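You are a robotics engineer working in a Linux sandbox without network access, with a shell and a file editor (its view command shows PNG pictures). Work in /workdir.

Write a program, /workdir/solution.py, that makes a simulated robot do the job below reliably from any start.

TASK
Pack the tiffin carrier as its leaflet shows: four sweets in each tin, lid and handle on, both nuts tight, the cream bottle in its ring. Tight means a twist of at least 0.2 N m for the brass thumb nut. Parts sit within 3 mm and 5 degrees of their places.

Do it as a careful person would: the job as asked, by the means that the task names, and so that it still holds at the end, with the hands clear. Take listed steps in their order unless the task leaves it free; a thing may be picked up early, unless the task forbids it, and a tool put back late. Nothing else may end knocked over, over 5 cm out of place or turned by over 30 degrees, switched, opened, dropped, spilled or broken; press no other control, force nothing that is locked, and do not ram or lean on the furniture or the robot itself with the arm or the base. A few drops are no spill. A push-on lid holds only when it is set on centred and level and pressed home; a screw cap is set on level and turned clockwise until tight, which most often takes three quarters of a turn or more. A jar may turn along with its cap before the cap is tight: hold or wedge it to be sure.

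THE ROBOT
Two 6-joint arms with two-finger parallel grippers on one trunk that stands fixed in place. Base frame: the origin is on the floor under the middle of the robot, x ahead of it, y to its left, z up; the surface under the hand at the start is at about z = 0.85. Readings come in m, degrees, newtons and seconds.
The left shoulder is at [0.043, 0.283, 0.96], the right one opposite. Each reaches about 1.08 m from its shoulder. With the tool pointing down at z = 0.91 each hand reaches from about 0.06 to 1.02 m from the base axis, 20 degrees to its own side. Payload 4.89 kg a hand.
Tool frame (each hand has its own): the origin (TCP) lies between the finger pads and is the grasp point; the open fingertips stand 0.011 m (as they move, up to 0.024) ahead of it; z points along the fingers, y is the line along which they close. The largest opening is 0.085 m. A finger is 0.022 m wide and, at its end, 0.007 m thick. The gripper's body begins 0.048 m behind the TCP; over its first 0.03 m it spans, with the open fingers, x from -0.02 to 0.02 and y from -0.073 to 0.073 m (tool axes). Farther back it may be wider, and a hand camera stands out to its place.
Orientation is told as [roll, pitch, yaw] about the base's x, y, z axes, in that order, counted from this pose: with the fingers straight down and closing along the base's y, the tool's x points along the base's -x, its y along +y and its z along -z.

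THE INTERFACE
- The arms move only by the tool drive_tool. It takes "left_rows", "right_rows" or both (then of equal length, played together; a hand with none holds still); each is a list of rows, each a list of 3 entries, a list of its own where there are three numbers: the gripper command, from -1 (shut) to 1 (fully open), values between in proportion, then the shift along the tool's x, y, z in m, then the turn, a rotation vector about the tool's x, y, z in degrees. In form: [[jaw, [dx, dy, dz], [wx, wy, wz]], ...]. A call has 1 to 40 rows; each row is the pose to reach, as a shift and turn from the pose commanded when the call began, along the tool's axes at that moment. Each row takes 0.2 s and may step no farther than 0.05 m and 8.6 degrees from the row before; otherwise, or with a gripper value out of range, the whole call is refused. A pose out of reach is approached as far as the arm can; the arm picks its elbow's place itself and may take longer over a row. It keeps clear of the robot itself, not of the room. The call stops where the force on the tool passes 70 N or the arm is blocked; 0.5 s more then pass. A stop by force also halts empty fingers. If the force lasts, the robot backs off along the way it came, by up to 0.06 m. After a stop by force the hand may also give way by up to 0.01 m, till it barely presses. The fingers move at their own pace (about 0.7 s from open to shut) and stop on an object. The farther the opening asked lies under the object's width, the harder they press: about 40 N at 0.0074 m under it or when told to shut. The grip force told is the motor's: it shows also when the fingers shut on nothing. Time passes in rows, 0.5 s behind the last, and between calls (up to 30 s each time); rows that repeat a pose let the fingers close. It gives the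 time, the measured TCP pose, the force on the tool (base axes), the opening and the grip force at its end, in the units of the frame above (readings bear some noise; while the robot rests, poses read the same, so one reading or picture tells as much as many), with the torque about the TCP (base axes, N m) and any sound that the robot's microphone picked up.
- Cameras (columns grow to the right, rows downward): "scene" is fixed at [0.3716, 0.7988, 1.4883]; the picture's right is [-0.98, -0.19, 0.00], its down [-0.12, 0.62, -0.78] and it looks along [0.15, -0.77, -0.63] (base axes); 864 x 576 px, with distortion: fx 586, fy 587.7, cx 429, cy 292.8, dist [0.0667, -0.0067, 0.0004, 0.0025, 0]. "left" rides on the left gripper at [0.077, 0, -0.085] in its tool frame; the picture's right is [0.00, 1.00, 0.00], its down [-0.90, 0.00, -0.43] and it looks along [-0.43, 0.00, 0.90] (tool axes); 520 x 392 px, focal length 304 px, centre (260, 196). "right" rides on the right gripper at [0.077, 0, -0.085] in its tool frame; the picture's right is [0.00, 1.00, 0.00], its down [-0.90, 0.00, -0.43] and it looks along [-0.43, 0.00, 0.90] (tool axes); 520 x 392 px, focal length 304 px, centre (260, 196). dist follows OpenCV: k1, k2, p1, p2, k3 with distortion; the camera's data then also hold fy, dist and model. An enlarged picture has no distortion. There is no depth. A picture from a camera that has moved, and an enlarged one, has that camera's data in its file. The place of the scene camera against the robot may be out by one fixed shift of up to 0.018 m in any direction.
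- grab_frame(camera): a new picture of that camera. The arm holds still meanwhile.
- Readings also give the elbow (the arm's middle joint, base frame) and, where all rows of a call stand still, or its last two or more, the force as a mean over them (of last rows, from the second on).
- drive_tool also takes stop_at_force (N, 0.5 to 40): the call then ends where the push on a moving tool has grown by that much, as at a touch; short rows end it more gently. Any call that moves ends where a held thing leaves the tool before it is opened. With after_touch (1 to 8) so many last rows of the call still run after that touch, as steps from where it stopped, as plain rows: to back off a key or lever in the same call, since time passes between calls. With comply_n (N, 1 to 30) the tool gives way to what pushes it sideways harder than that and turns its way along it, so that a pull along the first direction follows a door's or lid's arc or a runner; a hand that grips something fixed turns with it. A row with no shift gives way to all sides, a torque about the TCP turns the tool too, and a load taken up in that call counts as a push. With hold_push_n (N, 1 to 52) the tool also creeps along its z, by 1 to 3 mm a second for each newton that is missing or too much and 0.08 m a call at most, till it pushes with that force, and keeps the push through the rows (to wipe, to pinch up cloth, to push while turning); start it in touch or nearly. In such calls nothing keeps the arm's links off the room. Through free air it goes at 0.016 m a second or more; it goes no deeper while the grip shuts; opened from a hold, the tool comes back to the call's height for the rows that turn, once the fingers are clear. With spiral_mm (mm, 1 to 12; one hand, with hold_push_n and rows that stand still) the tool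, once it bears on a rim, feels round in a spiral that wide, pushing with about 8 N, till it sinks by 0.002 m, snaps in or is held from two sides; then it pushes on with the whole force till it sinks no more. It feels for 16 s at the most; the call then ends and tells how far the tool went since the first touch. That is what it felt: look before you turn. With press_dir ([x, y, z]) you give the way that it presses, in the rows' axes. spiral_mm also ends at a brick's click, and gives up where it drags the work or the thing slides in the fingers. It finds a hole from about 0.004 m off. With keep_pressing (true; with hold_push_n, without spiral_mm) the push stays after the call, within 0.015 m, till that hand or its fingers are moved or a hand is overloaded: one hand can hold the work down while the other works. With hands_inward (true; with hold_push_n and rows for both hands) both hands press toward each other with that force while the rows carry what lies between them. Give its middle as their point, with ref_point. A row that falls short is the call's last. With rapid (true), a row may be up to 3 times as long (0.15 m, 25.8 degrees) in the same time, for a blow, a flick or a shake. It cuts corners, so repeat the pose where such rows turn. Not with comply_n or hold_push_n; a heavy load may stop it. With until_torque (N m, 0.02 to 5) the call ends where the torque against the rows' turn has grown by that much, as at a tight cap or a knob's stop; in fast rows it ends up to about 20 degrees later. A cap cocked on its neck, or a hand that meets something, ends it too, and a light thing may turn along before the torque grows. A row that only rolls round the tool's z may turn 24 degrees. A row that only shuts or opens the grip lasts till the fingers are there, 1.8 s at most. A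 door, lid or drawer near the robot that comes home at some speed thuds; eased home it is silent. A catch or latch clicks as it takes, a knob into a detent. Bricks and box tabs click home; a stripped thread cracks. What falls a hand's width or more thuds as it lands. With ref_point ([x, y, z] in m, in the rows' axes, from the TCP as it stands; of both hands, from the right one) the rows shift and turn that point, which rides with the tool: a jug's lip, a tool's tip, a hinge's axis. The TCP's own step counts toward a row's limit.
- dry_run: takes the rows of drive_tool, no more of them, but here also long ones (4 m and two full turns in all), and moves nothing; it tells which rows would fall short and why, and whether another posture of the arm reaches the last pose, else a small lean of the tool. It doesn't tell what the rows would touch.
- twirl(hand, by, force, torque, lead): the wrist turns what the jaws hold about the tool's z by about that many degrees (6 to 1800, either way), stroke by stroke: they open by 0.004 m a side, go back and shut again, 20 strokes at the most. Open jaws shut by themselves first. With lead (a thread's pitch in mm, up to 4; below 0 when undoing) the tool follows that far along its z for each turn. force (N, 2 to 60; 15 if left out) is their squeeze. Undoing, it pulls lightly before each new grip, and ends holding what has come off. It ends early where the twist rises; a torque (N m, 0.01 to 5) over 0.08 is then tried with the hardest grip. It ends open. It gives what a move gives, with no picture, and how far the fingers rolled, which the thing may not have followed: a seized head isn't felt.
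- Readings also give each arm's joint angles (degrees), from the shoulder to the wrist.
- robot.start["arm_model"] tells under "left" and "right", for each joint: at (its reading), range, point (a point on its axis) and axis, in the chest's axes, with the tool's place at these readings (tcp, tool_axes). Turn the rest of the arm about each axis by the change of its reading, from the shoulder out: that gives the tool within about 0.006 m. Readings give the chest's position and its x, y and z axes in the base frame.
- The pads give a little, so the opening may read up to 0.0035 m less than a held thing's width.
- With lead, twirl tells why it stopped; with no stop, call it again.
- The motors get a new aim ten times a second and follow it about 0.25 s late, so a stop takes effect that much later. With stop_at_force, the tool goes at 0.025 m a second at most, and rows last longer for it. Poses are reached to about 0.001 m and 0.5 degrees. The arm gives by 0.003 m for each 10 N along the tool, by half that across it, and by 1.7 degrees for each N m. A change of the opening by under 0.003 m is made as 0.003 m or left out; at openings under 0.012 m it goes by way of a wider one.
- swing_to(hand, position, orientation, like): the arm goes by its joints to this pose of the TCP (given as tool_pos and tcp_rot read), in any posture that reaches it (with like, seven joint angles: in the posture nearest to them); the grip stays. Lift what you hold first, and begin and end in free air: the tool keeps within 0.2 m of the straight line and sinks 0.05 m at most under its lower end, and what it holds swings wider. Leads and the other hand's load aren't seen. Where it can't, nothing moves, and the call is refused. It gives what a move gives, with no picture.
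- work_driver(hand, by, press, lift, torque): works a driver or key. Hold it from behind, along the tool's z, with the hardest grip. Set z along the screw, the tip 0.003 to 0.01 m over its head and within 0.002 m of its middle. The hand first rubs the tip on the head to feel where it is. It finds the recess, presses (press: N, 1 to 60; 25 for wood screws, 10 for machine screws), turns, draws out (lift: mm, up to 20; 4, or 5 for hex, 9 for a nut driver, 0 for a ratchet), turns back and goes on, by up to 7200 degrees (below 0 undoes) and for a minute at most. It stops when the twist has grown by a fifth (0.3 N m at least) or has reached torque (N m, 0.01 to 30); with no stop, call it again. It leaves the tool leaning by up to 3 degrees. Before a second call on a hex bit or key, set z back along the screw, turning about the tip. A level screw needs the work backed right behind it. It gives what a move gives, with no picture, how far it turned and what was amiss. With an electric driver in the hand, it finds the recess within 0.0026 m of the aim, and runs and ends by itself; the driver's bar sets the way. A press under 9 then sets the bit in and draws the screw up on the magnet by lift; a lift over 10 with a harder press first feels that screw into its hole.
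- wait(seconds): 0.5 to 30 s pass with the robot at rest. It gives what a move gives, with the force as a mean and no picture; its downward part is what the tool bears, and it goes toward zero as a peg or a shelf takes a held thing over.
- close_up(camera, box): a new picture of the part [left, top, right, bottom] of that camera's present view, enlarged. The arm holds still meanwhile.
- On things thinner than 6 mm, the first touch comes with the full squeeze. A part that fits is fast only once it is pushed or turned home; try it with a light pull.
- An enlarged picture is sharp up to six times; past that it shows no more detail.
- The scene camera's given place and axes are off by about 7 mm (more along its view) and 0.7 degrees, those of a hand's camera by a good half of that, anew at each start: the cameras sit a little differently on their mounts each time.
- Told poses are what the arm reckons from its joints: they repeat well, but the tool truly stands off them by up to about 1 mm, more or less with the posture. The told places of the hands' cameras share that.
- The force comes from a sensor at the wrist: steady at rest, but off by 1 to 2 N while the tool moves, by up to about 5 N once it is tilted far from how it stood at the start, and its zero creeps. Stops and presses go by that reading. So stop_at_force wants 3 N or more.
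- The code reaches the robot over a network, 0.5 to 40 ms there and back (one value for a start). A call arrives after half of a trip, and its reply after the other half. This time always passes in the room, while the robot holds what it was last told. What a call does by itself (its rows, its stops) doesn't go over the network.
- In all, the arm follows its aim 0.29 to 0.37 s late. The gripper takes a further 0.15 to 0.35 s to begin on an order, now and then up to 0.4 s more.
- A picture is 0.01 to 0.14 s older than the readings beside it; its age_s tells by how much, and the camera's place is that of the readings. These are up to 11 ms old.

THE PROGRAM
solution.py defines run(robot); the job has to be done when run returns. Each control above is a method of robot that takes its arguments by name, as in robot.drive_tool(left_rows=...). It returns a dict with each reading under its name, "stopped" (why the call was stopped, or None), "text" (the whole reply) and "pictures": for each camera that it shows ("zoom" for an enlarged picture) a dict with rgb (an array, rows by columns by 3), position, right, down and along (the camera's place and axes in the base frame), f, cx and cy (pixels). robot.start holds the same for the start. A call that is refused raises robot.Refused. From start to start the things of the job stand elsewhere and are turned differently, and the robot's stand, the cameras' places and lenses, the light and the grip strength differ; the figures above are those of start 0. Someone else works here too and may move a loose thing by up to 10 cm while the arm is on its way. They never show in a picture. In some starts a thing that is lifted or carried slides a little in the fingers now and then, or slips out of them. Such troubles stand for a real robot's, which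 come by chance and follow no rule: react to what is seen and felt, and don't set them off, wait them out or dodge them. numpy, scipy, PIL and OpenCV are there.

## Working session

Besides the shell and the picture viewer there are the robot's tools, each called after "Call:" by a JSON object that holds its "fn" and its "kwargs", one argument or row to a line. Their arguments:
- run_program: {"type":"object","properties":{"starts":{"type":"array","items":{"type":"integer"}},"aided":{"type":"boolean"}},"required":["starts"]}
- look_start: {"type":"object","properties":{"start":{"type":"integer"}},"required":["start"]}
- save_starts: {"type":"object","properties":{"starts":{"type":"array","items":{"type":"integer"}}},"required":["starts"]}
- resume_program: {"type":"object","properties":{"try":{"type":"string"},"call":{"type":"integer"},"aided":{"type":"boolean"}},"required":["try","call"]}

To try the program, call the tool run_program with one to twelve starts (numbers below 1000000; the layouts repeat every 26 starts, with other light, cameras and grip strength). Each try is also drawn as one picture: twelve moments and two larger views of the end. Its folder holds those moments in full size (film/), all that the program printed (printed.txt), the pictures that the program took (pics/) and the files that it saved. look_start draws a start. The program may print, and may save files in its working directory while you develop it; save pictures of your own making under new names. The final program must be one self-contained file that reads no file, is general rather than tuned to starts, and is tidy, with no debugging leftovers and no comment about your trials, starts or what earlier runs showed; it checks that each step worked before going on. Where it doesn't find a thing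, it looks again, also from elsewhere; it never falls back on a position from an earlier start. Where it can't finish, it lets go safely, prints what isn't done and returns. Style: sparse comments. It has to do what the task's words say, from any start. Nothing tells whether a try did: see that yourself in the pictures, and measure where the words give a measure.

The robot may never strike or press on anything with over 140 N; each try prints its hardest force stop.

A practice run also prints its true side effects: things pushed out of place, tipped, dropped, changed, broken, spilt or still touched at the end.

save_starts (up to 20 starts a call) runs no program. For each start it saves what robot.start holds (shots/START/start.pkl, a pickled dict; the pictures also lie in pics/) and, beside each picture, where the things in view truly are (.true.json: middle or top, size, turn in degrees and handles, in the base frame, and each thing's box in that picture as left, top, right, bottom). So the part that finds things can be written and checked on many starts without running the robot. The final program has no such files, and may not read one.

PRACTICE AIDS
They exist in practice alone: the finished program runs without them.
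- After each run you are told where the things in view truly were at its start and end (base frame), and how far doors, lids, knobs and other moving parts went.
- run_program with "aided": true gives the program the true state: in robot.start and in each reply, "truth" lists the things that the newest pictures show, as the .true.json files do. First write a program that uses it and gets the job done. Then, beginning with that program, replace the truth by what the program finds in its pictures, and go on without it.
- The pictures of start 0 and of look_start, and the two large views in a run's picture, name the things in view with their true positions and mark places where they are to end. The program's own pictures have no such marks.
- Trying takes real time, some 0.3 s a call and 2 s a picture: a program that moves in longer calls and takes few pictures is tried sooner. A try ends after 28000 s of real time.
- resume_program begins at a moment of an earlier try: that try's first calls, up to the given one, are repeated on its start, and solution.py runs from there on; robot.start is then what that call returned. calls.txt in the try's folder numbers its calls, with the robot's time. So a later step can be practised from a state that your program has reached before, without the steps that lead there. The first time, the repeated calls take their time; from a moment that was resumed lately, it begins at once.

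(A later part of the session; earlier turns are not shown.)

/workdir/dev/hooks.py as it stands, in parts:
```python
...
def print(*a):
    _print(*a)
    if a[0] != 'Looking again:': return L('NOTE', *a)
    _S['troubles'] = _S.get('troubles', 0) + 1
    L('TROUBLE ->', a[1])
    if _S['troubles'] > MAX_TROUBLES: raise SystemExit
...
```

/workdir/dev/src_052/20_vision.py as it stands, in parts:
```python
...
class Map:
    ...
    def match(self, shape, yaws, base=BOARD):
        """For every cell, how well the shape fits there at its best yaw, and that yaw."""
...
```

View /workdir/pics/m1.png

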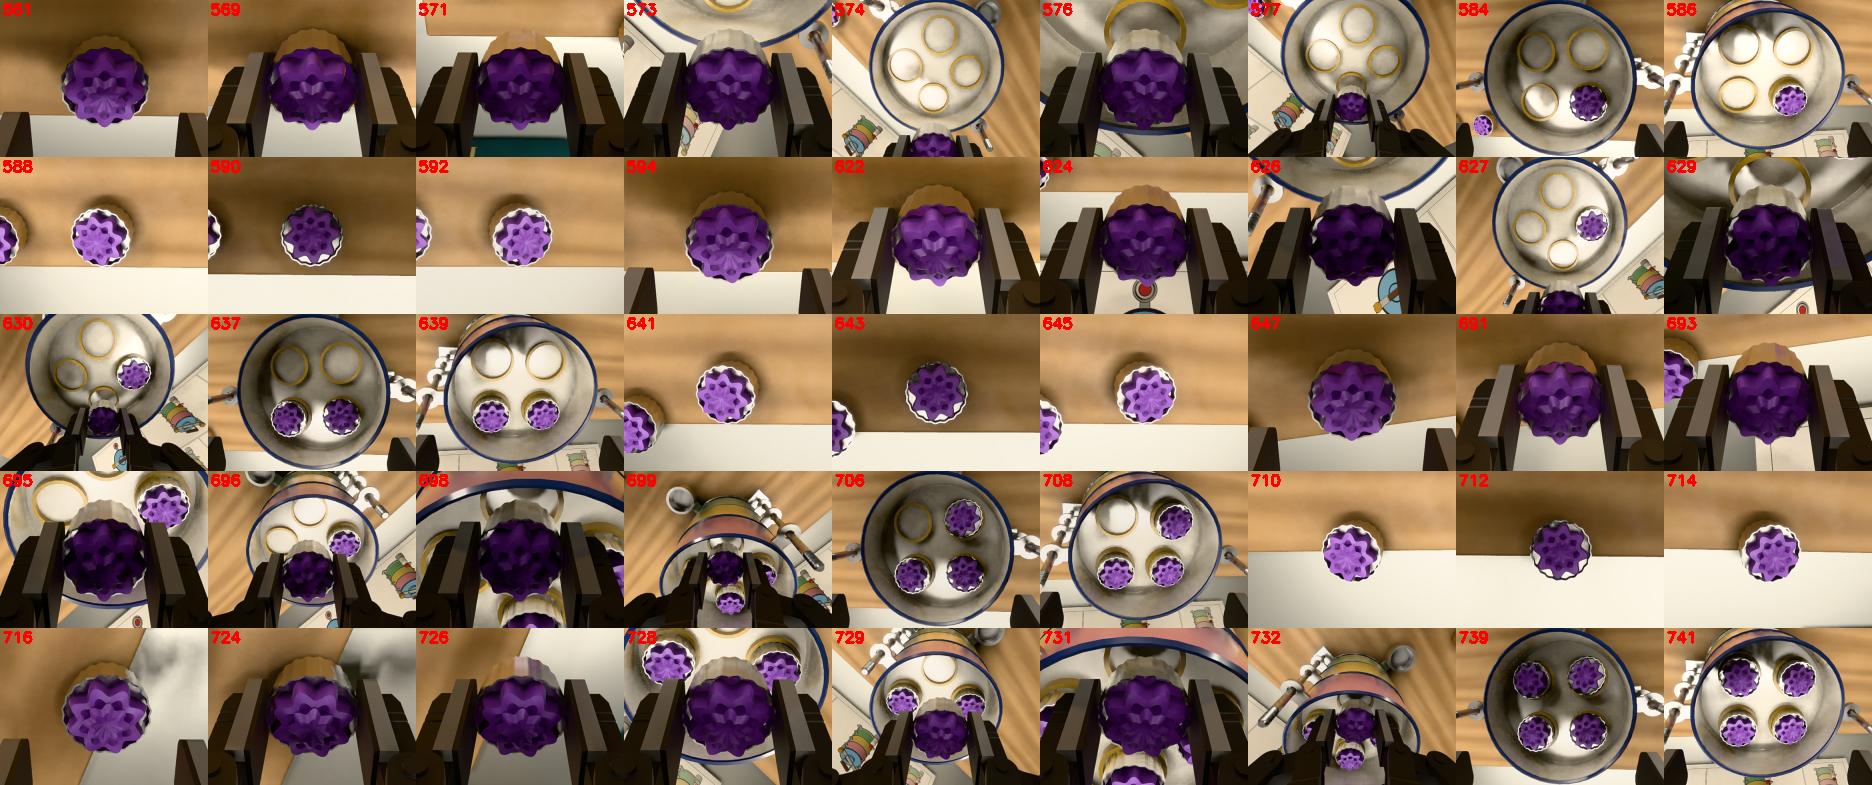

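```bash
cd /workdir; md5sum solution.py dev/final_052.py; wc -l solution.py; ls
```

```text
5e9681cdb5c8944172c51709f53a0366  solution.py
5e9681cdb5c8944172c51709f53a0366  dev/final_052.py
1975 solution.py
dev
pics
runs
shots
solution.py
src
start0
```

Call:
{"fn": "run_program", "kwargs": {
  "starts": [306,307,308,309,310,311]
}}

```text
start 306: the program ran to its end; ended at 1821 s after 1176 calls; force stops 0; side effects: none; picture: runs/053_start306/film.png
truly, at the start (base frame, m): tiffin frame middle [0.641, -0.07, 0.945], turned -90.0 degrees; green tiffin tin middle [0.667, 0.332, 0.882], turned 90.0 degrees; coconut pudding middle [0.619, -0.478, 0.865], turned -22.0 degrees; coconut pudding middle [0.441, -0.187, 0.868], turned -20.0 degrees; coconut pudding middle [0.546, -0.191, 0.868], turned -64.0 degrees; coconut pudding middle [0.555, -0.259, 0.868], turned -25.0 degrees; yellow tiffin tin middle [0.67, 0.105, 0.882], turned 0.0 degrees; golden yolk sweet middle [0.62, -0.386, 0.871], turned -60.0 degrees; golden yolk sweet middle [0.678, -0.363, 0.871], turned -78.0 degrees; golden yolk sweet middle [0.681, -0.281, 0.871], turned 124.0 degrees; golden yolk sweet middle [0.681, -0.215, 0.871], turned 141.0 degrees; pink tiffin tin middle [0.508, -0.385, 0.882], turned -90.0 degrees; flower dumpling middle [0.617, -0.275, 0.871], turned 60.0 degrees; flower dumpling middle [0.816, -0.364, 0.863], turned 10.0 degrees; flower dumpling middle [0.787, -0.266, 0.863], turned 87.0 degrees; flower dumpling middle [0.781, -0.212, 0.867], turned 81.0 degrees
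truly, at the end (base frame, m): tiffin frame middle [0.639, -0.07, 0.945], turned -90.0 degrees; green tiffin tin middle [0.664, -0.07, 0.888], turned -91.0 degrees; yellow tiffin tin middle [0.663, -0.07, 0.932], turned 90.0 degrees; pink tiffin tin middle [0.664, -0.07, 0.976], turned 90.0 degrees; blue tiffin lid middle [0.664, -0.07, 1.004], turned 90.0 degrees; tiffin handle middle [0.664, -0.07, 1.033], turned -90.0 degrees; little cream bottle middle [0.572, -0.07, 0.901], turned -165.0 degrees; brass thumb nut middle [0.664, 0.005, 1.03], turned 67.0 degrees; brass thumb nut middle [0.663, -0.145, 1.03], turned -99.0 degrees; cookie can lid middle [0.72, 0.6, 0.952], turned 90.0 degrees; empty cookie can middle [0.72, 0.49, 0.9], turned 90.0 degrees; full cookie can middle [0.72, 0.6, 0.9], turned 90.0 degrees; cookie can lid middle [0.715, 0.385, 0.852], turned 90.0 degrees
Looking again: the golden yolk sweet is no longer there
The carrier is packed.

start 307: the program ran to its end; ended at 1681 s after 1073 calls; force stops 0; side effects: none; picture: runs/053_start307/film.png
truly, at the start (base frame, m): tiffin frame middle [0.591, -0.02, 0.945], turned -90.0 degrees; green tiffin tin middle [0.688, 0.382, 0.882], turned -97.0 degrees; coconut pudding middle [0.587, -0.358, 0.868], turned 180.0 degrees; coconut pudding middle [0.567, -0.297, 0.868], turned 107.0 degrees; coconut pudding middle [0.542, -0.2, 0.868], turned -112.0 degrees; coconut pudding middle [0.524, -0.143, 0.868], turned 13.0 degrees; yellow tiffin tin middle [0.62, 0.155, 0.882], turned 0.0 degrees; golden yolk sweet middle [0.483, -0.209, 0.871], turned -32.0 degrees; golden yolk sweet middle [0.631, -0.297, 0.871], turned 107.0 degrees; golden yolk sweet middle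 [0.631, -0.231, 0.871], turned 124.0 degrees; golden yolk sweet middle [0.631, -0.165, 0.871], turned 141.0 degrees; pink tiffin tin middle [0.458, -0.335, 0.882], turned -90.0 degrees; flower dumpling middle [0.671, -0.356, 0.871], turned 36.0 degrees; flower dumpling middle [0.695, -0.297, 0.871], turned 107.0 degrees; flower dumpling middle [0.695, -0.231, 0.871], turned 124.0 degrees; flower dumpling middle [0.695, -0.165, 0.871], turned 141.0 degrees
truly, at the end (base frame, m): tiffin frame middle [0.593, -0.017, 0.945], turned -91.0 degrees; green tiffin tin middle [0.617, -0.016, 0.888], turned 89.0 degrees; yellow tiffin tin middle [0.617, -0.017, 0.932], turned -91.0 degrees; pink tiffin tin middle [0.617, -0.017, 0.976], turned 89.0 degrees; blue tiffin lid middle [0.617, -0.018, 1.004], turned 89.0 degrees; little cream bottle middle [0.525, -0.014, 0.901], turned 60.0 degrees; brass thumb nut middle [0.618, 0.058, 1.03], turned 175.0 degrees; empty cookie can middle [0.67, 0.54, 0.9], turned 90.0 degrees; cookie can lid middle [0.665, 0.435, 0.852], turned 90.0 degrees; cashew cookie middle [0.67, 0.65, 0.893], turned 90.0 degrees; full cookie can middle [0.67, 0.65, 0.9], turned 90.0 degrees; cashew cookie middle [0.67, 0.65, 0.884], turned 90.0 degrees; cashew cookie middle [0.67, 0.65, 0.875], turned 90.0 degrees; wafer rolls bag middle [0.72, -0.489, 0.863]; cashew cookie middle [0.67, 0.65, 0.866], turned 90.0 degrees; cashew cookie middle [0.67, 0.65, 0.857], turned 90.0 degrees
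The carrier is packed.

start 308: the program ran to its end; ended at 1637 s after 1050 calls; force stops 0; side effects: none; picture: runs/053_start308/film.png
truly, at the start (base frame, m): tiffin frame middle [0.591, 0.03, 0.945], turned -90.0 degrees; green tiffin tin middle [0.654, 0.4, 0.882], turned -49.0 degrees; coconut pudding middle [0.551, -0.31, 0.868], turned 37.0 degrees; coconut pudding middle [0.561, -0.363, 0.868], turned -5.0 degrees; coconut pudding middle [0.567, -0.181, 0.868], turned 124.0 degrees; coconut pudding middle [0.553, -0.113, 0.868], turned -83.0 degrees; yellow tiffin tin middle [0.62, 0.205, 0.882], turned 0.0 degrees; golden yolk sweet middle [0.631, -0.313, 0.871], turned 90.0 degrees; golden yolk sweet middle [0.631, -0.247, 0.871], turned 107.0 degrees; golden yolk sweet middle [0.631, -0.181, 0.871], turned 124.0 degrees; golden yolk sweet middle [0.669, -0.108, 0.871], turned -29.0 degrees; pink tiffin tin middle [0.418, -0.302, 0.882], turned -65.0 degrees; flower dumpling middle [0.695, -0.313, 0.871], turned 90.0 degrees; flower dumpling middle [0.695, -0.247, 0.871], turned 107.0 degrees; flower dumpling middle [0.695, -0.181, 0.871], turned 124.0 degrees; flower dumpling middle [0.74, -0.104, 0.863], turned 4.0 degrees
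truly, at the end (base frame, m): tiffin frame middle [0.59, 0.03, 0.945], turned -90.0 degrees; green tiffin tin middle [0.615, 0.03, 0.888], turned -90.0 degrees; yellow tiffin tin middle [0.614, 0.03, 0.932], turned -90.0 degrees; pink tiffin tin middle [0.614, 0.029, 0.976], turned 90.0 degrees; blue tiffin lid middle [0.614, 0.03, 1.004], turned -90.0 degrees; tiffin handle middle [0.614, 0.03, 1.033], turned -90.0 degrees; little cream bottle middle [0.523, 0.029, 0.901], turned -93.0 degrees; brass thumb nut middle [0.614, 0.105, 1.03], turned 75.0 degrees; brass thumb nut middle [0.615, -0.045, 1.03], turned 161.0 degrees; empty cookie can middle [0.67, 0.59, 0.9], turned 90.0 degrees; cookie can lid middle [0.665, 0.485, 0.852], turned 90.0 degrees; cookie can lid middle [0.67, 0.7, 0.952], turned 90.0 degrees; wafer rolls bag middle [0.719, -0.439, 0.863]; cashew cookie middle [0.67, 0.7, 0.893], turned 90.0 degrees; full cookie can middle [0.67, 0.7, 0.9], turned 90.0 degrees; cashew cookie middle [0.67, 0.7, 0.884], turned 90.0 degrees
The carrier is packed.

start 309: the program ran to its end; ended at 1621 s after 1081 calls; force stops 0; side effects: none; picture: runs/053_start309/film.png
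truly, at the start (base frame, m): tiffin frame middle [0.691, -0.02, 0.945], turned -90.0 degrees; green tiffin tin middle [0.776, 0.368, 0.882], turned 142.0 degrees; coconut pudding middle [0.709, -0.419, 0.868], turned 163.0 degrees; coconut pudding middle [0.654, -0.397, 0.868], turned 85.0 degrees; coconut pudding middle [0.493, -0.217, 0.868], turned -171.0 degrees; coconut pudding middle [0.563, -0.005, 0.868], turned 80.0 degrees; yellow tiffin tin middle [0.72, 0.155, 0.882], turned 0.0 degrees; golden yolk sweet middle [0.731, -0.363, 0.871], turned 90.0 degrees; golden yolk sweet middle [0.731, -0.297, 0.871], turned 107.0 degrees; golden yolk sweet middle [0.731, -0.231, 0.871], turned 124.0 degrees; golden yolk sweet middle [0.731, -0.165, 0.871], turned 141.0 degrees; pink tiffin tin middle [0.558, -0.335, 0.882], turned -90.0 degrees; flower dumpling middle [0.798, -0.402, 0.871], turned -153.0 degrees; flower dumpling middle [0.795, -0.297, 0.871], turned 107.0 degrees; flower dumpling middle [0.795, -0.231, 0.871], turned 124.0 degrees; flower dumpling middle [0.831, -0.17, 0.867], turned -82.0 degrees
truly, at the end (base frame, m): tiffin frame middle [0.691, -0.021, 0.945], turned -89.0 degrees; green tiffin tin middle [0.715, -0.02, 0.888], turned 91.0 degrees; yellow tiffin tin middle [0.715, -0.021, 0.932], turned 91.0 degrees; pink tiffin tin middle [0.716, -0.021, 0.976], turned 90.0 degrees; blue tiffin lid middle [0.716, -0.021, 1.004], turned 91.0 degrees; tiffin handle middle [0.716, -0.022, 1.033], turned -90.0 degrees; little cream bottle middle [0.623, -0.022, 0.901], turned 55.0 degrees; brass thumb nut middle [0.714, 0.054, 1.03], turned -154.0 degrees; brass thumb nut middle [0.716, -0.096, 1.03], turned -23.0 degrees
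The carrier is packed.

start 310: the program ran to its end; ended at 1655 s after 1059 calls; force stops 0; side effects: none; picture: runs/053_start310/film.png
truly, at the start (base frame, m): tiffin frame middle [0.591, -0.07, 0.945], turned -90.0 degrees; green tiffin tin middle [0.642, 0.323, 0.882], turned 156.0 degrees; coconut pudding middle [0.567, -0.413, 0.868], turned 90.0 degrees; coconut pudding middle [0.567, -0.347, 0.868], turned 107.0 degrees; coconut pudding middle [0.567, -0.281, 0.868], turned 124.0 degrees; coconut pudding middle [0.583, -0.212, 0.868], turned 53.0 degrees; yellow tiffin tin middle [0.62, 0.105, 0.882], turned 0.0 degrees; golden yolk sweet middle [0.627, -0.427, 0.871], turned -54.0 degrees; golden yolk sweet middle [0.631, -0.347, 0.871], turned 107.0 degrees; golden yolk sweet middle [0.653, -0.277, 0.871], turned -175.0 degrees; golden yolk sweet middle [0.656, -0.194, 0.871], turned 21.0 degrees; pink tiffin tin middle [0.458, -0.385, 0.882], turned -90.0 degrees; flower dumpling middle [0.505, -0.269, 0.871], turned -83.0 degrees; flower dumpling middle [0.771, -0.36, 0.863], turned 47.0 degrees; flower dumpling middle [0.74, -0.277, 0.863], turned -18.0 degrees; flower dumpling middle [0.711, -0.184, 0.871], turned -76.0 degrees
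truly, at the end (base frame, m): tiffin frame middle [0.591, -0.07, 0.945], turned -91.0 degrees; green tiffin tin middle [0.615, -0.07, 0.888], turned 89.0 degrees; yellow tiffin tin middle [0.615, -0.07, 0.932], turned 89.0 degrees; pink tiffin tin middle [0.616, -0.07, 0.976], turned 89.0 degrees; blue tiffin lid middle [0.615, -0.071, 1.004], turned 89.0 degrees; tiffin handle middle [0.615, -0.07, 1.033], turned -91.0 degrees; little cream bottle middle [0.522, -0.07, 0.901], turned 57.0 degrees; brass thumb nut middle [0.613, -0.145, 1.03], turned -90.0 degrees; brass thumb nut middle [0.616, 0.005, 1.03], turned 87.0 degrees; cookie can lid middle [0.67, 0.6, 0.952], turned 90.0 degrees; empty cookie can middle [0.67, 0.49, 0.9], turned 90.0 degrees; cashew cookie middle [0.67, 0.6, 0.893], turned 90.0 degrees; full cookie can middle [0.67, 0.6, 0.9], turned 90.0 degrees; cashew cookie middle [0.67, 0.6, 0.884], turned 90.0 degrees; cashew cookie middle [0.67, 0.6, 0.875], turned 90.0 degrees; cookie can lid middle [0.665, 0.385, 0.852], turned 90.0 degrees
The carrier is packed.

start 311: the program ran to its end; ended at 1898 s after 1302 calls; force stops 0; side effects: none; picture: runs/053_start311/film.png
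truly, at the start (base frame, m): tiffin frame middle [0.64, 0.023, 0.945], turned -90.0 degrees; green tiffin tin middle [0.746, 0.394, 0.882], turned 69.0 degrees; coconut pudding middle [0.612, -0.163, 0.868], turned -10.0 degrees; coconut pudding middle [0.543, -0.169, 0.868], turned 62.0 degrees; coconut pudding middle [0.53, -0.112, 0.868], turned -70.0 degrees; coconut pudding middle [0.606, -0.272, 0.868], turned -10.0 degrees; yellow tiffin tin middle [0.669, 0.198, 0.882], turned 0.0 degrees; golden yolk sweet middle [0.755, -0.361, 0.871], turned 65.0 degrees; golden yolk sweet middle [0.679, -0.254, 0.871], turned 107.0 degrees; golden yolk sweet middle [0.758, -0.132, 0.871], turned 150.0 degrees; golden yolk sweet middle [0.68, -0.122, 0.871], turned 141.0 degrees; pink tiffin tin middle [0.506, -0.291, 0.882], turned -90.0 degrees; flower dumpling middle [0.621, -0.375, 0.871], turned -63.0 degrees; flower dumpling middle [0.743, -0.254, 0.871], turned 107.0 degrees; flower dumpling middle [0.789, -0.051, 0.863], turned -13.0 degrees; flower dumpling middle [0.75, -0.192, 0.871], turned 92.0 degrees
truly, at the end (base frame, m): tiffin frame middle [0.642, 0.026, 0.945], turned -92.0 degrees; green tiffin tin middle [0.667, 0.025, 0.888], turned -92.0 degrees; yellow tiffin tin middle [0.666, 0.025, 0.932], turned 88.0 degrees; pink tiffin tin middle [0.667, 0.025, 0.976], turned 88.0 degrees; blue tiffin lid middle [0.666, 0.024, 1.004], turned -92.0 degrees; tiffin handle middle [0.666, 0.025, 1.033], turned -92.0 degrees; little cream bottle middle [0.574, 0.028, 0.901], turned -95.0 degrees; brass thumb nut middle [0.668, 0.1, 1.03], turned 157.0 degrees; brass thumb nut middle [0.664, -0.05, 1.03], turned -132.0 degrees; empty cookie can middle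 [0.72, 0.59, 0.9], turned 90.0 degrees; cookie can lid middle [0.715, 0.478, 0.852], turned 90.0 degrees; cookie can lid middle [0.72, 0.7, 0.952], turned 90.0 degrees
Looking again: the left arm did not arrive (stopped in row 6 (left hand): the held thing left the tool; the commanded pose is now the measured one)
Looking again: the right arm did not arrive (stopped in row 5 (right hand): the held thing left the tool; the commanded pose is now the measured one)
The carrier is packed.
```

```bash
cd /workdir; md5sum solution.py; for s in 306 307 308 309 310 311; do echo "== $s"; ls runs/053_start$s | tr '\n' ' '; echo; cat runs/053_start$s/printed.txt | cut -c1-200; done; ls runs/053_start307/film
```

```text
5e9681cdb5c8944172c51709f53a0366  solution.py
== 306
calls.txt film film.png pics printed.txt solution.py 
Looking again: the golden yolk sweet is no longer there
The carrier is packed.
== 307
calls.txt film film.png pics printed.txt solution.py 
The carrier is packed.
== 308
calls.txt film film.png pics printed.txt solution.py 
The carrier is packed.
== 309
calls.txt film film.png pics printed.txt solution.py 
The carrier is packed.
== 310
calls.txt film film.png pics printed.txt solution.py 
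The carrier is packed.
== 311
calls.txt film film.png pics printed.txt solution.py 
Looking again: the left arm did not arrive (stopped in row 6 (left hand): the held thing left the tool; the commanded pose is now the measured one)
Looking again: the right arm did not arrive (stopped in row 5 (right hand): the held thing left the tool; the commanded pose is now the measured one)
The carrier is packed.
00_0s.png
01_43s.png
02_128s.png
03_181s.png
04_255s.png
05_352s.png
06_541s.png
07_741s.png
08_918s.png
09_1119s.png
10_1439s.png
11_1681s.png
```

View /workdir/runs/053_start307/film.png

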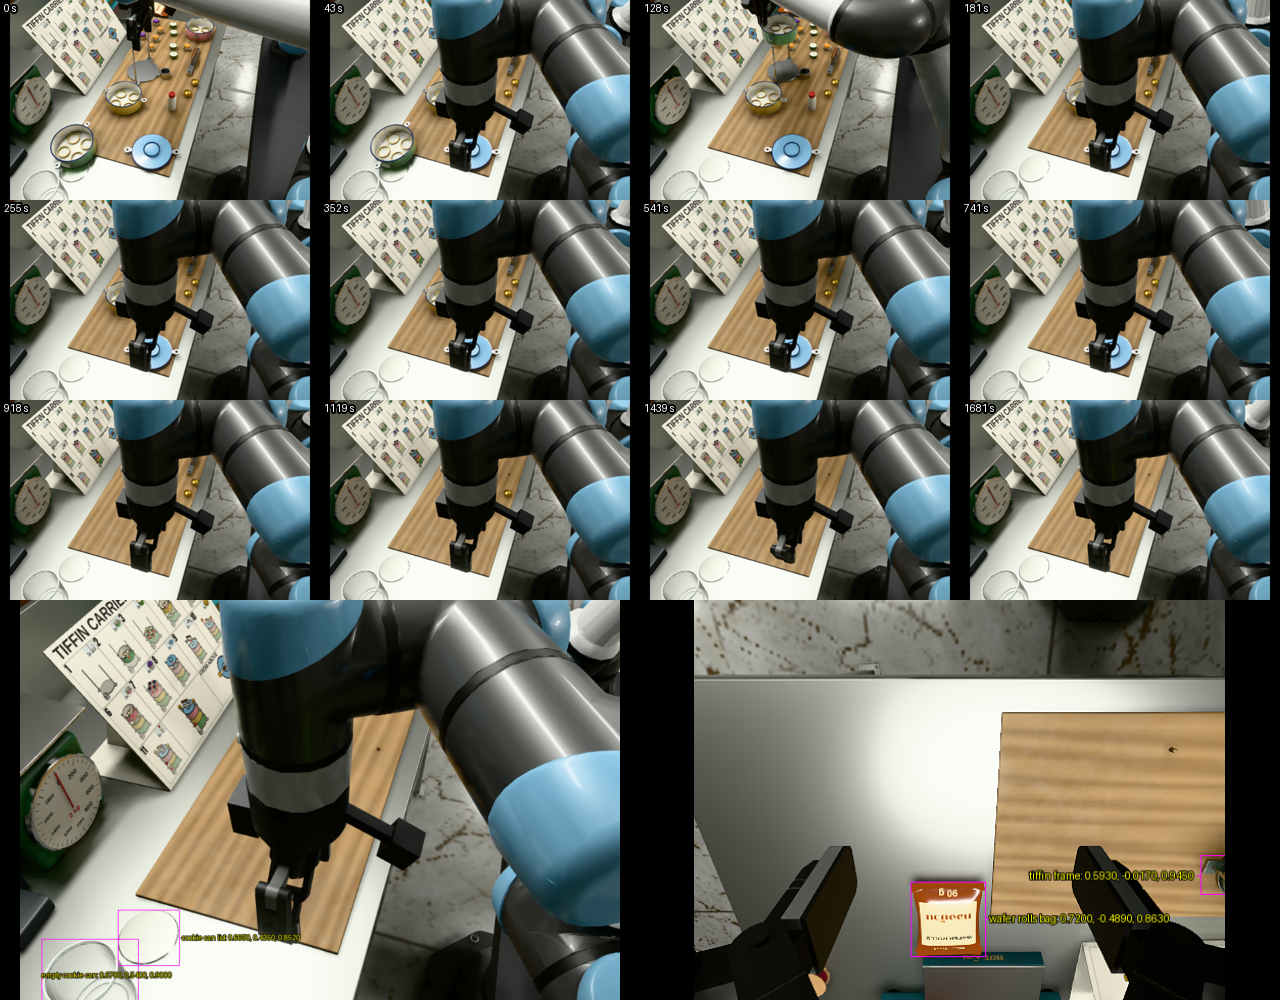

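```bash
cd /workdir; for s in 306 307 308 309 310 311; do echo "== $s"; ls runs/053_start$s/pics | grep png | tail -4 | tr '\n' ' '; echo; grep -n -i "twirl" runs/053_start$s/calls.txt | cut -c1-260 | tail -6; done; tail -12 runs/053_start307/calls.txt | cut -c1-200
```

```text
== 306
995_zoom.png 996_zoom.png 998_zoom.png 999_zoom.png 
1036:1036 1539.7 s twirl
1058:1058 1591.8 s twirl
1059:1059 1613.8 s twirl
1080:1080 1666.7 s twirl
1103:1103 1714.1 s twirl
1123:1123 1759.1 s twirl
== 307
981_zoom.png 983_zoom.png 989_zoom.png 999_zoom.png 
914:914 1352.0 s twirl
936:936 1427.6 s twirl
955:955 1472.1 s twirl
977:977 1520.2 s twirl
997:997 1567.8 s twirl
1019:1019 1615.3 s twirl
== 308
981_zoom.png 983_zoom.png 989_zoom.png 998_zoom.png 
893:893 1301.3 s twirl
913:913 1377.7 s twirl
935:935 1427.4 s twirl
955:955 1477.5 s twirl
976:976 1525.0 s twirl
996:996 1571.8 s twirl
== 309
983_zoom.png 986_zoom.png 988_zoom.png 993_zoom.png 
918:918 1302.5 s twirl
940:940 1378.2 s twirl
961:961 1423.2 s twirl
983:983 1470.7 s twirl
1005:1005 1515.1 s twirl
1027:1027 1559.1 s twirl
== 310
985_zoom.png 988_zoom.png 991_zoom.png 996_zoom.png 
900:900 1334.3 s twirl
920:920 1406.5 s twirl
942:942 1452.7 s twirl
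962:962 1500.9 s twirl
983:983 1548.4 s twirl
1003:1003 1593.2 s twirl
== 311
990_zoom.png 992_zoom.png 995_zoom.png 999_zoom.png 
1184:1184 1664.8 s twirl
1205:1205 1707.3 s twirl
1206:1206 1720.6 s twirl
1229:1229 1768.4 s twirl
1250:1250 1811.2 s twirl
1251:1251 1831.9 s twirl
1062 1664.4 s drive_tool
1063 1665.5 s drive_tool
1064 1668.5 s drive_tool
1065 1670.5 s drive_tool
1066 1672.0 s drive_tool
1067 1674.5 s drive_tool
1068 1674.5 s close_up
1069 1676.0 s drive_tool
1070 1676.0 s close_up
1071 1677.5 s drive_tool
1072 1677.5 s close_up
1073 1680.6 s drive_tool
```

```bash
cd /workdir; grep -n "^def \|^class \|    def " src/50_job.py | cut -c1-140; grep -n "TIGHT\|torque" src/*.py | cut -c1-200
```

```text
11:class Handler(Cell):
14:    def __init__(self, robot):
18:    def tightness(self, arm, pose, opening, obstacles):
31:    def best_seat(self, arm, load, hold, seats, rise):
39:    def release_opening(kind, hold):
42:    def best_hold(self, arm, thing, seats, rise):
45:        def penalty(hold):
58:    def inspect(self, arm, thing):
68:    def sure(self, kind):
71:    def candidates(self, kind):
82:    def seek(self, candidates, seats, rise):
104:    def nearer_arm(self, point):
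107:    def sight_carrier(self, arm, count=3):
116:    def close_in(self, arm, thing, hold):
137:    def pick(self, arm, thing, hold):
144:    def let_go(self, arm):
152:    def free_spots(self, arm, radius):
164:    def resting_places(self, arm):
176:    def set_aside(self, arm):
186:    def lower_load(self, arm, tool):
192:    def empty_hands(self):
201:class Packer(Handler):
202:    def next_step(self):
216:    def slot_pose(self, slot):
219:    def nut_pose(self, side):
222:    def bottle_pose(self):
225:    def advance(self):
243:    def recover(self):
259:    def missing(self):
266:    def work(self):
284:    def retire(self):
294:    def guide(self, arm, seat):
299:    def put_layer(self, arm, seat, rise):
313:    def thread_on(self, arm, tool, rise):
327:    def slide_down(arm, tool, seat):
340:    def check_layer(self, arm, kind):
358:    def put_sweet(self, arm, seat, rise):
362:        def tool(height):
375:    def ring_filled(self, slot, views):
381:    def check_sweets(self, arm, slots):
401:    def enters(arm, tool):
409:    def put_nut(self, arm, seat, rise):
433:    def check_nuts(self, arm):
445:    def close_in_on_nut(self, arm, side, lean):
455:    def steadied(self, arm, side):
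468:    def turn_nut(self, side, angle, torques):
478:    def tighten_nuts(self):
491:    def put_bottle(self, arm, seat, rise):
511:    def check_bottle(self, arm):
519:def run(robot):
src/30_arm.py:36:            self.force, self.torque = get('force'), get('ft_torque')
src/30_arm.py:172:    def twirl(self, angle, torque):
src/30_arm.py:173:        """Screws down what lies between the jaws. Returns whether they met the torque."""
src/30_arm.py:177:                reply = self.read(self.robot.twirl(hand=self.side, by=angle - rolled, force=15, torque=torque, lead=PITCH / MM))
src/30_arm.py:180:        return 'torque asked' in (stopped or '')
src/50_job.py:7:SNUG, TIGHT = 0.1, (0.3, 0.25, 0.22)
src/50_job.py:468:    def turn_nut(self, side, angle, torques):
src/50_job.py:469:        """Returns whether the nut resisted one of these torques; weak fingers slip before they reach the higher ones."""
src/50_job.py:473:            met = any(arm.twirl(angle, torque) for torque in torques)
src/50_job.py:482:        for (angle, torques), side in zip([(1700, [SNUG])] * 2 + [(120, TIGHT)] * 8, itertools.cycle(order)):
src/50_job.py:483:            firm = firm + 1 if self.turn_nut(side, angle, torques) and torques is TIGHT else 0
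```

```bash
cd /workdir; cat > /tmp/ends.py <<'E'
import os,re
from PIL import Image, ImageDraw
starts=[306,307,308,309,310,311]
W,H=320,240
sheet=Image.new('RGB',(W*4,H*len(starts)))
for r,s in enumerate(starts):
    d=f'runs/053_start{s}/pics'
    fs=sorted([f for f in os.listdir(d) if f.endswith('.png')],key=lambda f:int(re.match(r'\d+',f).group()))
    tw=[int(l.split()[0]) for l in open(f'runs/053_start{s}/calls.txt') if 'twirl' in l][-1]
    after=[f for f in fs if int(re.match(r'\d+',f).group())>tw]
    pick=after[:2]+after[-2:]
    print(s,after)
    for c,f in enumerate(pick):
        im=Image.open(f'{d}/{f}').convert('RGB'); im.thumbnail((W,H))
        sheet.paste(im,(c*W,r*H)); ImageDraw.Draw(sheet).text((c*W+3,r*H+3),f'{s} {f}',fill=(255,0,255))
sheet.save('/tmp/ends053.png')
E
python3 /tmp/ends.py; sed -n 160,182p src/30_arm.py; sed -n 466,535p src/50_job.py
```

```text
306 ['1125_zoom.png', '1127_zoom.png', '1129_zoom.png', '1136_zoom.png', '1145_zoom.png', '1148_zoom.png', '1151_zoom.png', '1153_zoom.png', '1159_zoom.png', '1168_zoom.png', '1170_zoom.png', '1172_zoom.png', '1175_zoom.png', '1180_zoom.png', '1189_zoom.png', '1192_zoom.png', '1195_zoom.png', '1197_zoom.png', '1200_zoom.png', '1203_zoom.png', '1205_zoom.png', '1207_zoom.png', '1209_zoom.png', '1211_zoom.png', '1215_zoom.png', '1217_zoom.png', '1219_zoom.png', '1220_zoom.png', '1222_zoom.png', '1223_zoom.png', '1231_zoom.png', '1233_zoom.png', '1235_zoom.png']
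307 ['1020_zoom.png', '1023_zoom.png', '1025_zoom.png', '1031_zoom.png', '1041_zoom.png', '1043_zoom.png', '1045_zoom.png', '1047_zoom.png', '1052_zoom.png', '1061_zoom.png', '1063_zoom.png', '1066_zoom.png', '1068_zoom.png', '1074_zoom.png', '1084_zoom.png', '1086_zoom.png', '1088_zoom.png', '1091_zoom.png', '1093_zoom.png', '1096_zoom.png', '1099_zoom.png', '1101_zoom.png', '1104_zoom.png', '1108_zoom.png', '1112_zoom.png', '1114_zoom.png', '1116_zoom.png', '1117_zoom.png', '1119_zoom.png', '1120_zoom.png', '1127_zoom.png', '1129_zoom.png', '1131_zoom.png']
308 ['998_zoom.png', '1000_zoom.png', '1002_zoom.png', '1004_zoom.png', '1009_zoom.png', '1019_zoom.png', '1021_zoom.png', '1024_zoom.png', '1026_zoom.png', '1031_zoom.png', '1040_zoom.png', '1043_zoom.png', '1045_zoom.png', '1047_zoom.png', '1052_zoom.png', '1061_zoom.png', '1063_zoom.png', '1066_zoom.png', '1069_zoom.png', '1071_zoom.png', '1073_zoom.png', '1076_zoom.png', '1078_zoom.png', '1081_zoom.png', '1085_zoom.png', '1089_zoom.png', '1091_zoom.png', '1093_zoom.png', '1094_zoom.png', '1096_zoom.png', '1097_zoom.png', '1105_zoom.png', '1107_zoom.png', '1109_zoom.png']
309 ['1030_zoom.png', '1032_zoom.png', '1037_zoom.png', '1047_zoom.png', '1050_zoom.png', '1053_zoom.png', '1055_zoom.png', '1060_zoom.png', '1069_zoom.png', '1072_zoom.png', '1075_zoom.png', '1078_zoom.png', '1083_zoom.png', '1092_zoom.png', '1095_zoom.png', '1098_zoom.png', '1100_zoom.png', '1103_zoom.png', '1106_zoom.png', '1108_zoom.png', '1110_zoom.png', '1112_zoom.png', '1114_zoom.png', '1118_zoom.png', '1120_zoom.png', '1122_zoom.png', '1123_zoom.png', '1125_zoom.png', '1126_zoom.png', '1134_zoom.png', '1137_zoom.png', '1140_zoom.png']
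310 ['1005_zoom.png', '1007_zoom.png', '1009_zoom.png', '1011_zoom.png', '1016_zoom.png', '1026_zoom.png', '1029_zoom.png', '1032_zoom.png', '1034_zoom.png', '1039_zoom.png', '1047_zoom.png', '1049_zoom.png', '1051_zoom.png', '1053_zoom.png', '1058_zoom.png', '1068_zoom.png', '1071_zoom.png', '1074_zoom.png', '1077_zoom.png', '1080_zoom.png', '1083_zoom.png', '1086_zoom.png', '1088_zoom.png', '1091_zoom.png', '1095_zoom.png', '1098_zoom.png', '1100_zoom.png', '1102_zoom.png', '1103_zoom.png', '1105_zoom.png', '1106_zoom.png', '1113_zoom.png', '1115_zoom.png', '1117_zoom.png']
311 ['1252_zoom.png', '1255_zoom.png', '1257_zoom.png', '1262_zoom.png', '1272_zoom.png', '1275_zoom.png', '1278_zoom.png', '1280_zoom.png', '1286_zoom.png', '1296_zoom.png', '1298_zoom.png', '1301_zoom.png', '1303_zoom.png', '1309_zoom.png', '1318_zoom.png', '1322_zoom.png', '1325_zoom.png', '1328_zoom.png', '1330_zoom.png', '1333_zoom.png', '1335_zoom.png', '1337_zoom.png', '1339_zoom.png', '1341_zoom.png', '1344_zoom.png', '1346_zoom.png', '1348_zoom.png', '1349_zoom.png', '1351_zoom.png', '1352_zoom.png', '1359_zoom.png', '1361_zoom.png', '1363_zoom.png']
        return met

    def feel_for_hole(self):
        self.play([self.aim] * 2, hold_push_n=8, spiral_mm=2.5)
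        self.aim = self.pose

    def grip(self, opening, rows=5):
        self.opening = opening
        for _ in range(3):
            if not self.play([self.aim] * rows, free=False):
                break

    def twirl(self, angle, torque):
        """Screws down what lies between the jaws. Returns whether they met the torque."""
        rolled, stopped = 0, None
        for _ in range(4):
            if angle - rolled > 20 and not stopped:
                reply = self.read(self.robot.twirl(hand=self.side, by=angle - rolled, force=15, torque=torque, lead=PITCH / MM))
                rolled, stopped = rolled + abs(reply.get('fingers rolled', 0)), reply['stopped']
        self.aim, self.opening = self.pose, max(self.width, 39 * MM)
        return 'torque asked' in (stopped or '')

    def empty(self):
            arm.move(arm.aim.backed(0.04), step=0.015)

    def turn_nut(self, side, angle, torques):
        """Returns whether the nut resisted one of these torques; weak fingers slip before they reach the higher ones."""
        arm = max(self.arms, key=lambda arm: arm.sign * side * self.carrier.pose.R[1, 0])
        with self.steadied(arm.other, -side):
            self.close_in_on_nut(arm, side, 0)
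            met = any(arm.twirl(angle, torque) for torque in torques)
            arm.move(arm.aim.backed(0.04), step=0.015)
        self.check_nuts(arm)
        return met

    def tighten_nuts(self):
        """Tightens the nuts in turn, gently at first, until both have held twice; one may ease the other."""
        carrier, firm = self.carrier, 0
        order = sorted(carrier.nuts, key=lambda side: -carrier.nuts[side].pose.p[2])
        for (angle, torques), side in zip([(1700, [SNUG])] * 2 + [(120, TIGHT)] * 8, itertools.cycle(order)):
            firm = firm + 1 if self.turn_nut(side, angle, torques) and torques is TIGHT else 0
            if firm == 4 or carrier.bare_rods:
                break
        gaps = [nut.pose.p[2] - NUT.height / 2 - NUT_SEAT for nut in carrier.nuts.values()]
        carrier.tight = firm >= len(gaps) == 2 and max(gaps) < 2.5 * MM and carrier.top.pose.tilt < 2.5
        if not carrier.tight:
            raise Trouble('the nuts are not tight')

    def put_bottle(self, arm, seat, rise):
        carrier, tool = self.carrier, self.guide(arm, seat)
        self.go(arm, arm.lowered_to_reach(tool(0.19), tool(rise).p[2]))
        for height in (rise + 15 * MM, rise):
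            arm.regard_load()
            view = arm.look_at(carrier.pose(vec(0, 92.3, 25) * MM), 0.04)
            carrier.pose, share = fit(Outline(BOTTLE_RING), carrier.pose, [view], (2, 2, 0.3, 0.01, 0.01, 0.01))
            if share < 0.4:
                raise Trouble('the ring is not where it was')
            arm.move(tool(height), step=0.03)
        for shift in NUDGES[1:]:
            arm.move(tool(28 * MM, shift))
            arm.touch(tool(-6 * MM, shift), step=3 * MM)
            if arm.pose.p[2] < tool(6 * MM).p[2]:
                break
        else:
            raise Trouble('the bottle does not go into its ring')
        self.let_go(arm)
        self.check_bottle(arm)

    def check_bottle(self, arm):
        seat = self.bottle_pose()
        found = best_guess(CREAM, [(seat, 1, (2, 2, 3, 3, 3, 0.1))], self.circle_round(arm, seat.p, 0.06), lattice(2 * MM))
        if found.score < 0.2 or norm(found.pose.p - seat.p) > 4 * MM:
            raise Trouble('the bottle is not in its ring')
        self.carrier.bottle = Thing(CREAM, self.carrier.pose.inverse() @ found.pose)


def run(robot):
    packer = Packer(robot)
    packer.work()
    packer.retire()
    missing = collections.Counter(packer.missing())
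    print('Not done: ' + ', '.join(f'{count} x {name}' for name, count in missing.items()) if missing else 'The carrier is packed.')
```

View /tmp/ends053.png

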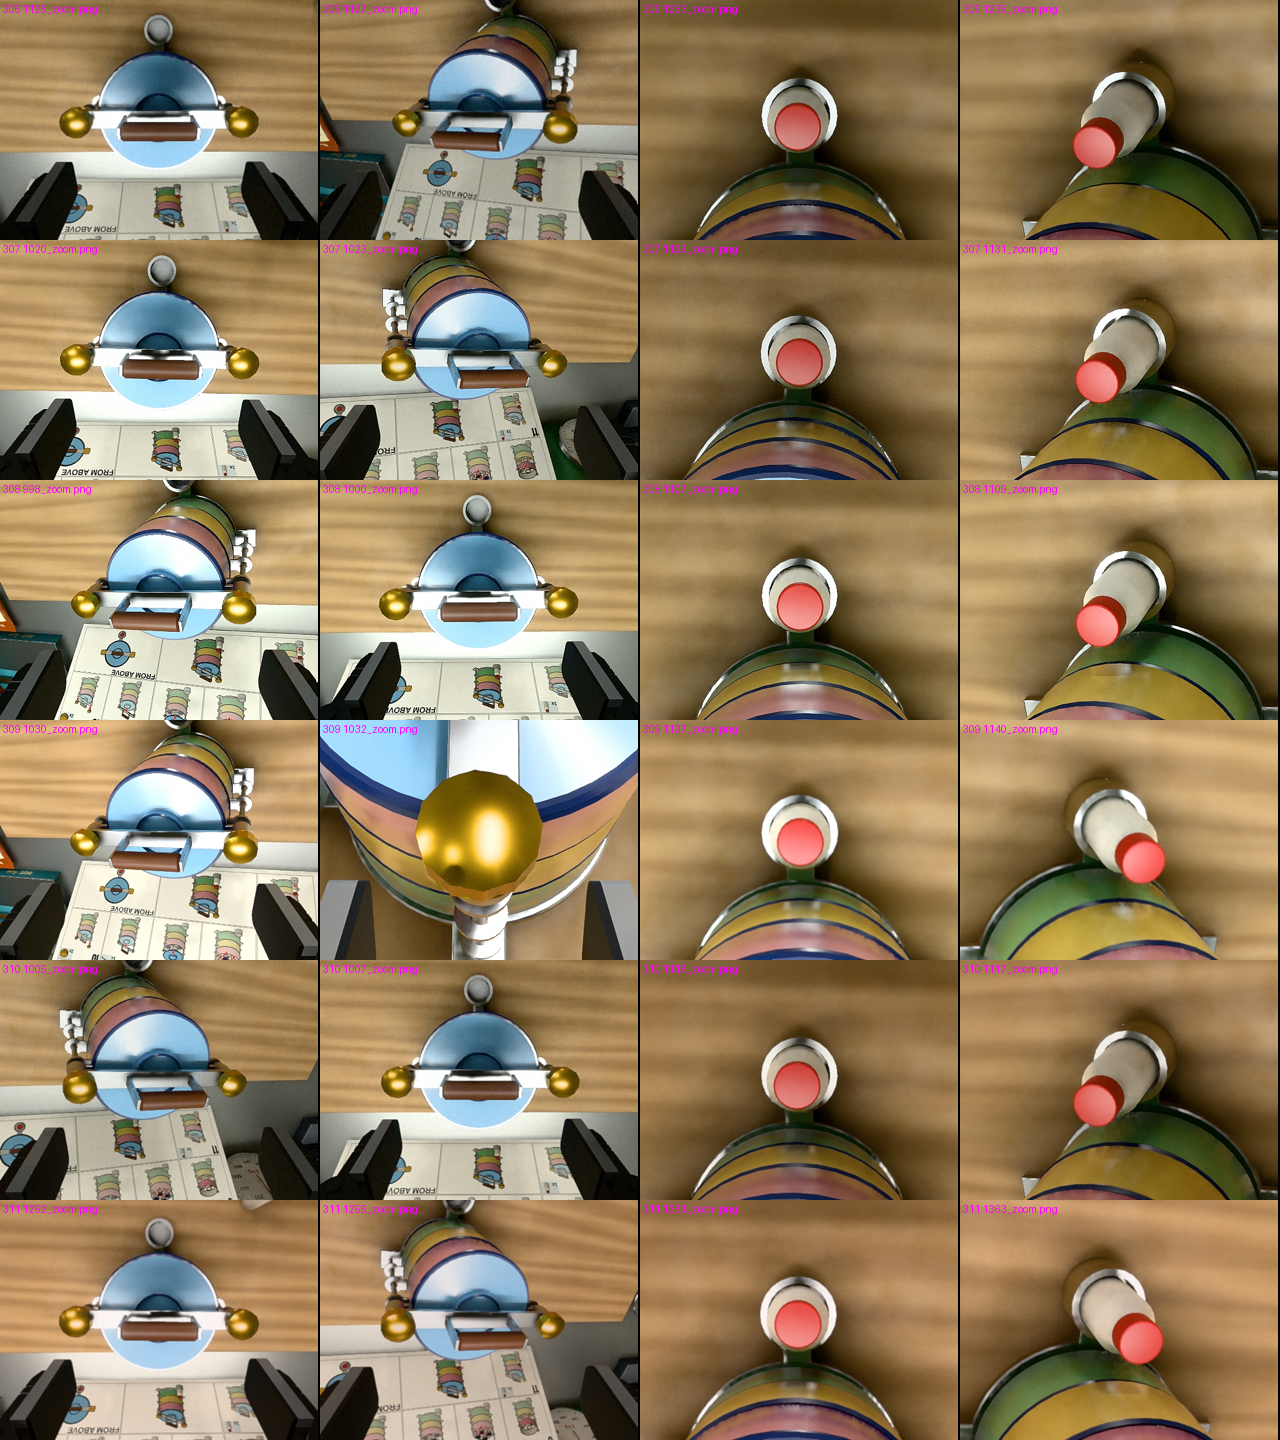

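```bash
cd /workdir; sed -n 372,400p src/50_job.py; ls runs/053_start307/pics | head -6; cat runs/053_start307/pics/1020_zoom.json; echo; grep -n "def circle_round" -A22 src/40_cell.py; for s in 291 293 295 297 299 301 303 305; do echo "== $s"; cut -c1-150 runs/052_start$s/printed.txt; done
```

```text
        carrier.sweets[carrier.free_slots[0]] = Thing(kind, local)
        self.check_sweets(arm, list(carrier.sweets))

    def ring_filled(self, slot, views):
        seat = self.slot_pose(slot)
        found = best_guess(self.carrier.filling, [(seat, 1, (2, 2, 1.5, 5, 5, 0.1))], views, lattice(4 * MM))
        centred = norm((found.pose.p - seat.p) * LEVEL) < 3 * MM and found.pose.tilt < 7
        return found.score > POSSIBLE and centred and topped(found, views)

    def check_sweets(self, arm, slots):
        """Notes which of these rings hold an upright sweet. If one does not, looks for a sweet adrift in the tin."""
        carrier, views = self.carrier, []
        kind, target = carrier.filling, carrier.top_pose(UP * 0.025)
        for eyes in (((0.02, 0.04), (0.08, -0.04)), ((0.02, -0.05), (0.08, 0.05))):
            for back, side in eyes:
                if self.view_from(arm, target, vec(target[0] - back, target[1] - side * arm.sign, carrier.height + 0.12)):
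                    views.append(arm.look_at(target, 0.07))
            carrier.measure(views, (2, 2, 0.5, 0.2, 0.2, 1))
            carrier.sweets = {slot: Thing(kind, carrier.top_pose.inverse() @ self.slot_pose(slot))
                              for slot in slots if self.ring_filled(slot, views)}
            if len(carrier.sweets) == len(slots):
                return
        views = [view.without(carrier.top_pose(sweet.body) for sweet in carrier.sweets.values()) for view in views]
        spots = [self.slot_pose(slot).p for slot in carrier.free_slots + [(0, 0)]]
        found = [identify(spot, views, self.stances(spot), [kind], 16 * MM) for spot in spots]
        found = [thing for thing in found if thing.score > POSSIBLE and (thing.pose.tilt > 13 or topped(thing, views))]
        self.loose += sorted(found, key=lambda thing: -thing.score)[:1]

    @staticmethod
000_left.json
000_left.png
000_right.json
000_right.png
000_scene.json
000_scene.png
{"position": [0.5576, -0.0189, 1.2325], "right": [-0.0016, 1.0, 0.0009], "down": [0.9612, 0.0013, 0.276], "along": [0.276, 0.0014, -0.9612], "f": 381.2, "cx": 261.3, "cy": 202.3, "age_s": 0.036}
158:    def circle_round(self, arm, target, radius, count=3, without=None):
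159-        """Enlarged views of the target from several sides where nothing stands in the way."""
160-        obstacles, views = self.obstacles(target, 0.25, without) - target, []
161-        height = max(self.carrier.height + 0.12 - target[2], 0.2)
162-        eyes = [vec(-back, side, height)
163-                for back, side in ((0.1, 0.1), (0.03, 0), (0.1, -0.1), (0.02, 0.13), (0.02, -0.13), (0.16, 0))]
164-
165-        def hidden(eye):
166-            along = obstacles @ unit(eye)
167-            return np.sum((along > 20 * MM) & (norm(np.cross(obstacles, unit(eye))) < 15 * MM)) > 40
168-
169-        chosen = sorted(eyes, key=hidden)[:count]
170-        for eye in sorted(chosen, key=lambda eye: eye[1] * np.sign(target[1] - arm.aim.p[1])):
171-            if self.view_from(arm, target, target + eye):
172-                views.append(arm.look_at(target, radius))
173-        if not views:
174-            raise Trouble('a view is out of reach')
175-        return views
176-
177-    def prepare(self):
178-        """Finds the board, and corrects each hand camera's mounting by looking at a tin from all round."""
179-        views = []
180-        for arm in self.arms:
== 291
Looking again: the left arm did not arrive (stopped in row 4 (left hand): the held thing left the tool; the commanded pose is now the measured one)
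The carrier is packed.
== 293
The carrier is packed.
== 295
Looking again: the right arm did not arrive (stopped in row 13 (right hand): the held thing left the tool; the commanded pose is now the measured one)
The carrier is packed.
== 297
The carrier is packed.
== 299
Looking again: the golden yolk sweet is no longer there
The carrier is packed.
== 301
The carrier is packed.
== 303
Looking again: the right arm did not arrive (stopped in row 4 (right hand): the held thing left the tool; the commanded pose is now the measured one)
Looking again: the right arm did not arrive (stopped in row 5 (right hand): the held thing left the tool; the commanded pose is now the measured one)
Looking again: the right arm did not arrive (stopped in row 5 (right hand): the held thing left the tool; the commanded pose is now the measured one)
The carrier is packed.
== 305
The carrier is packed.
```

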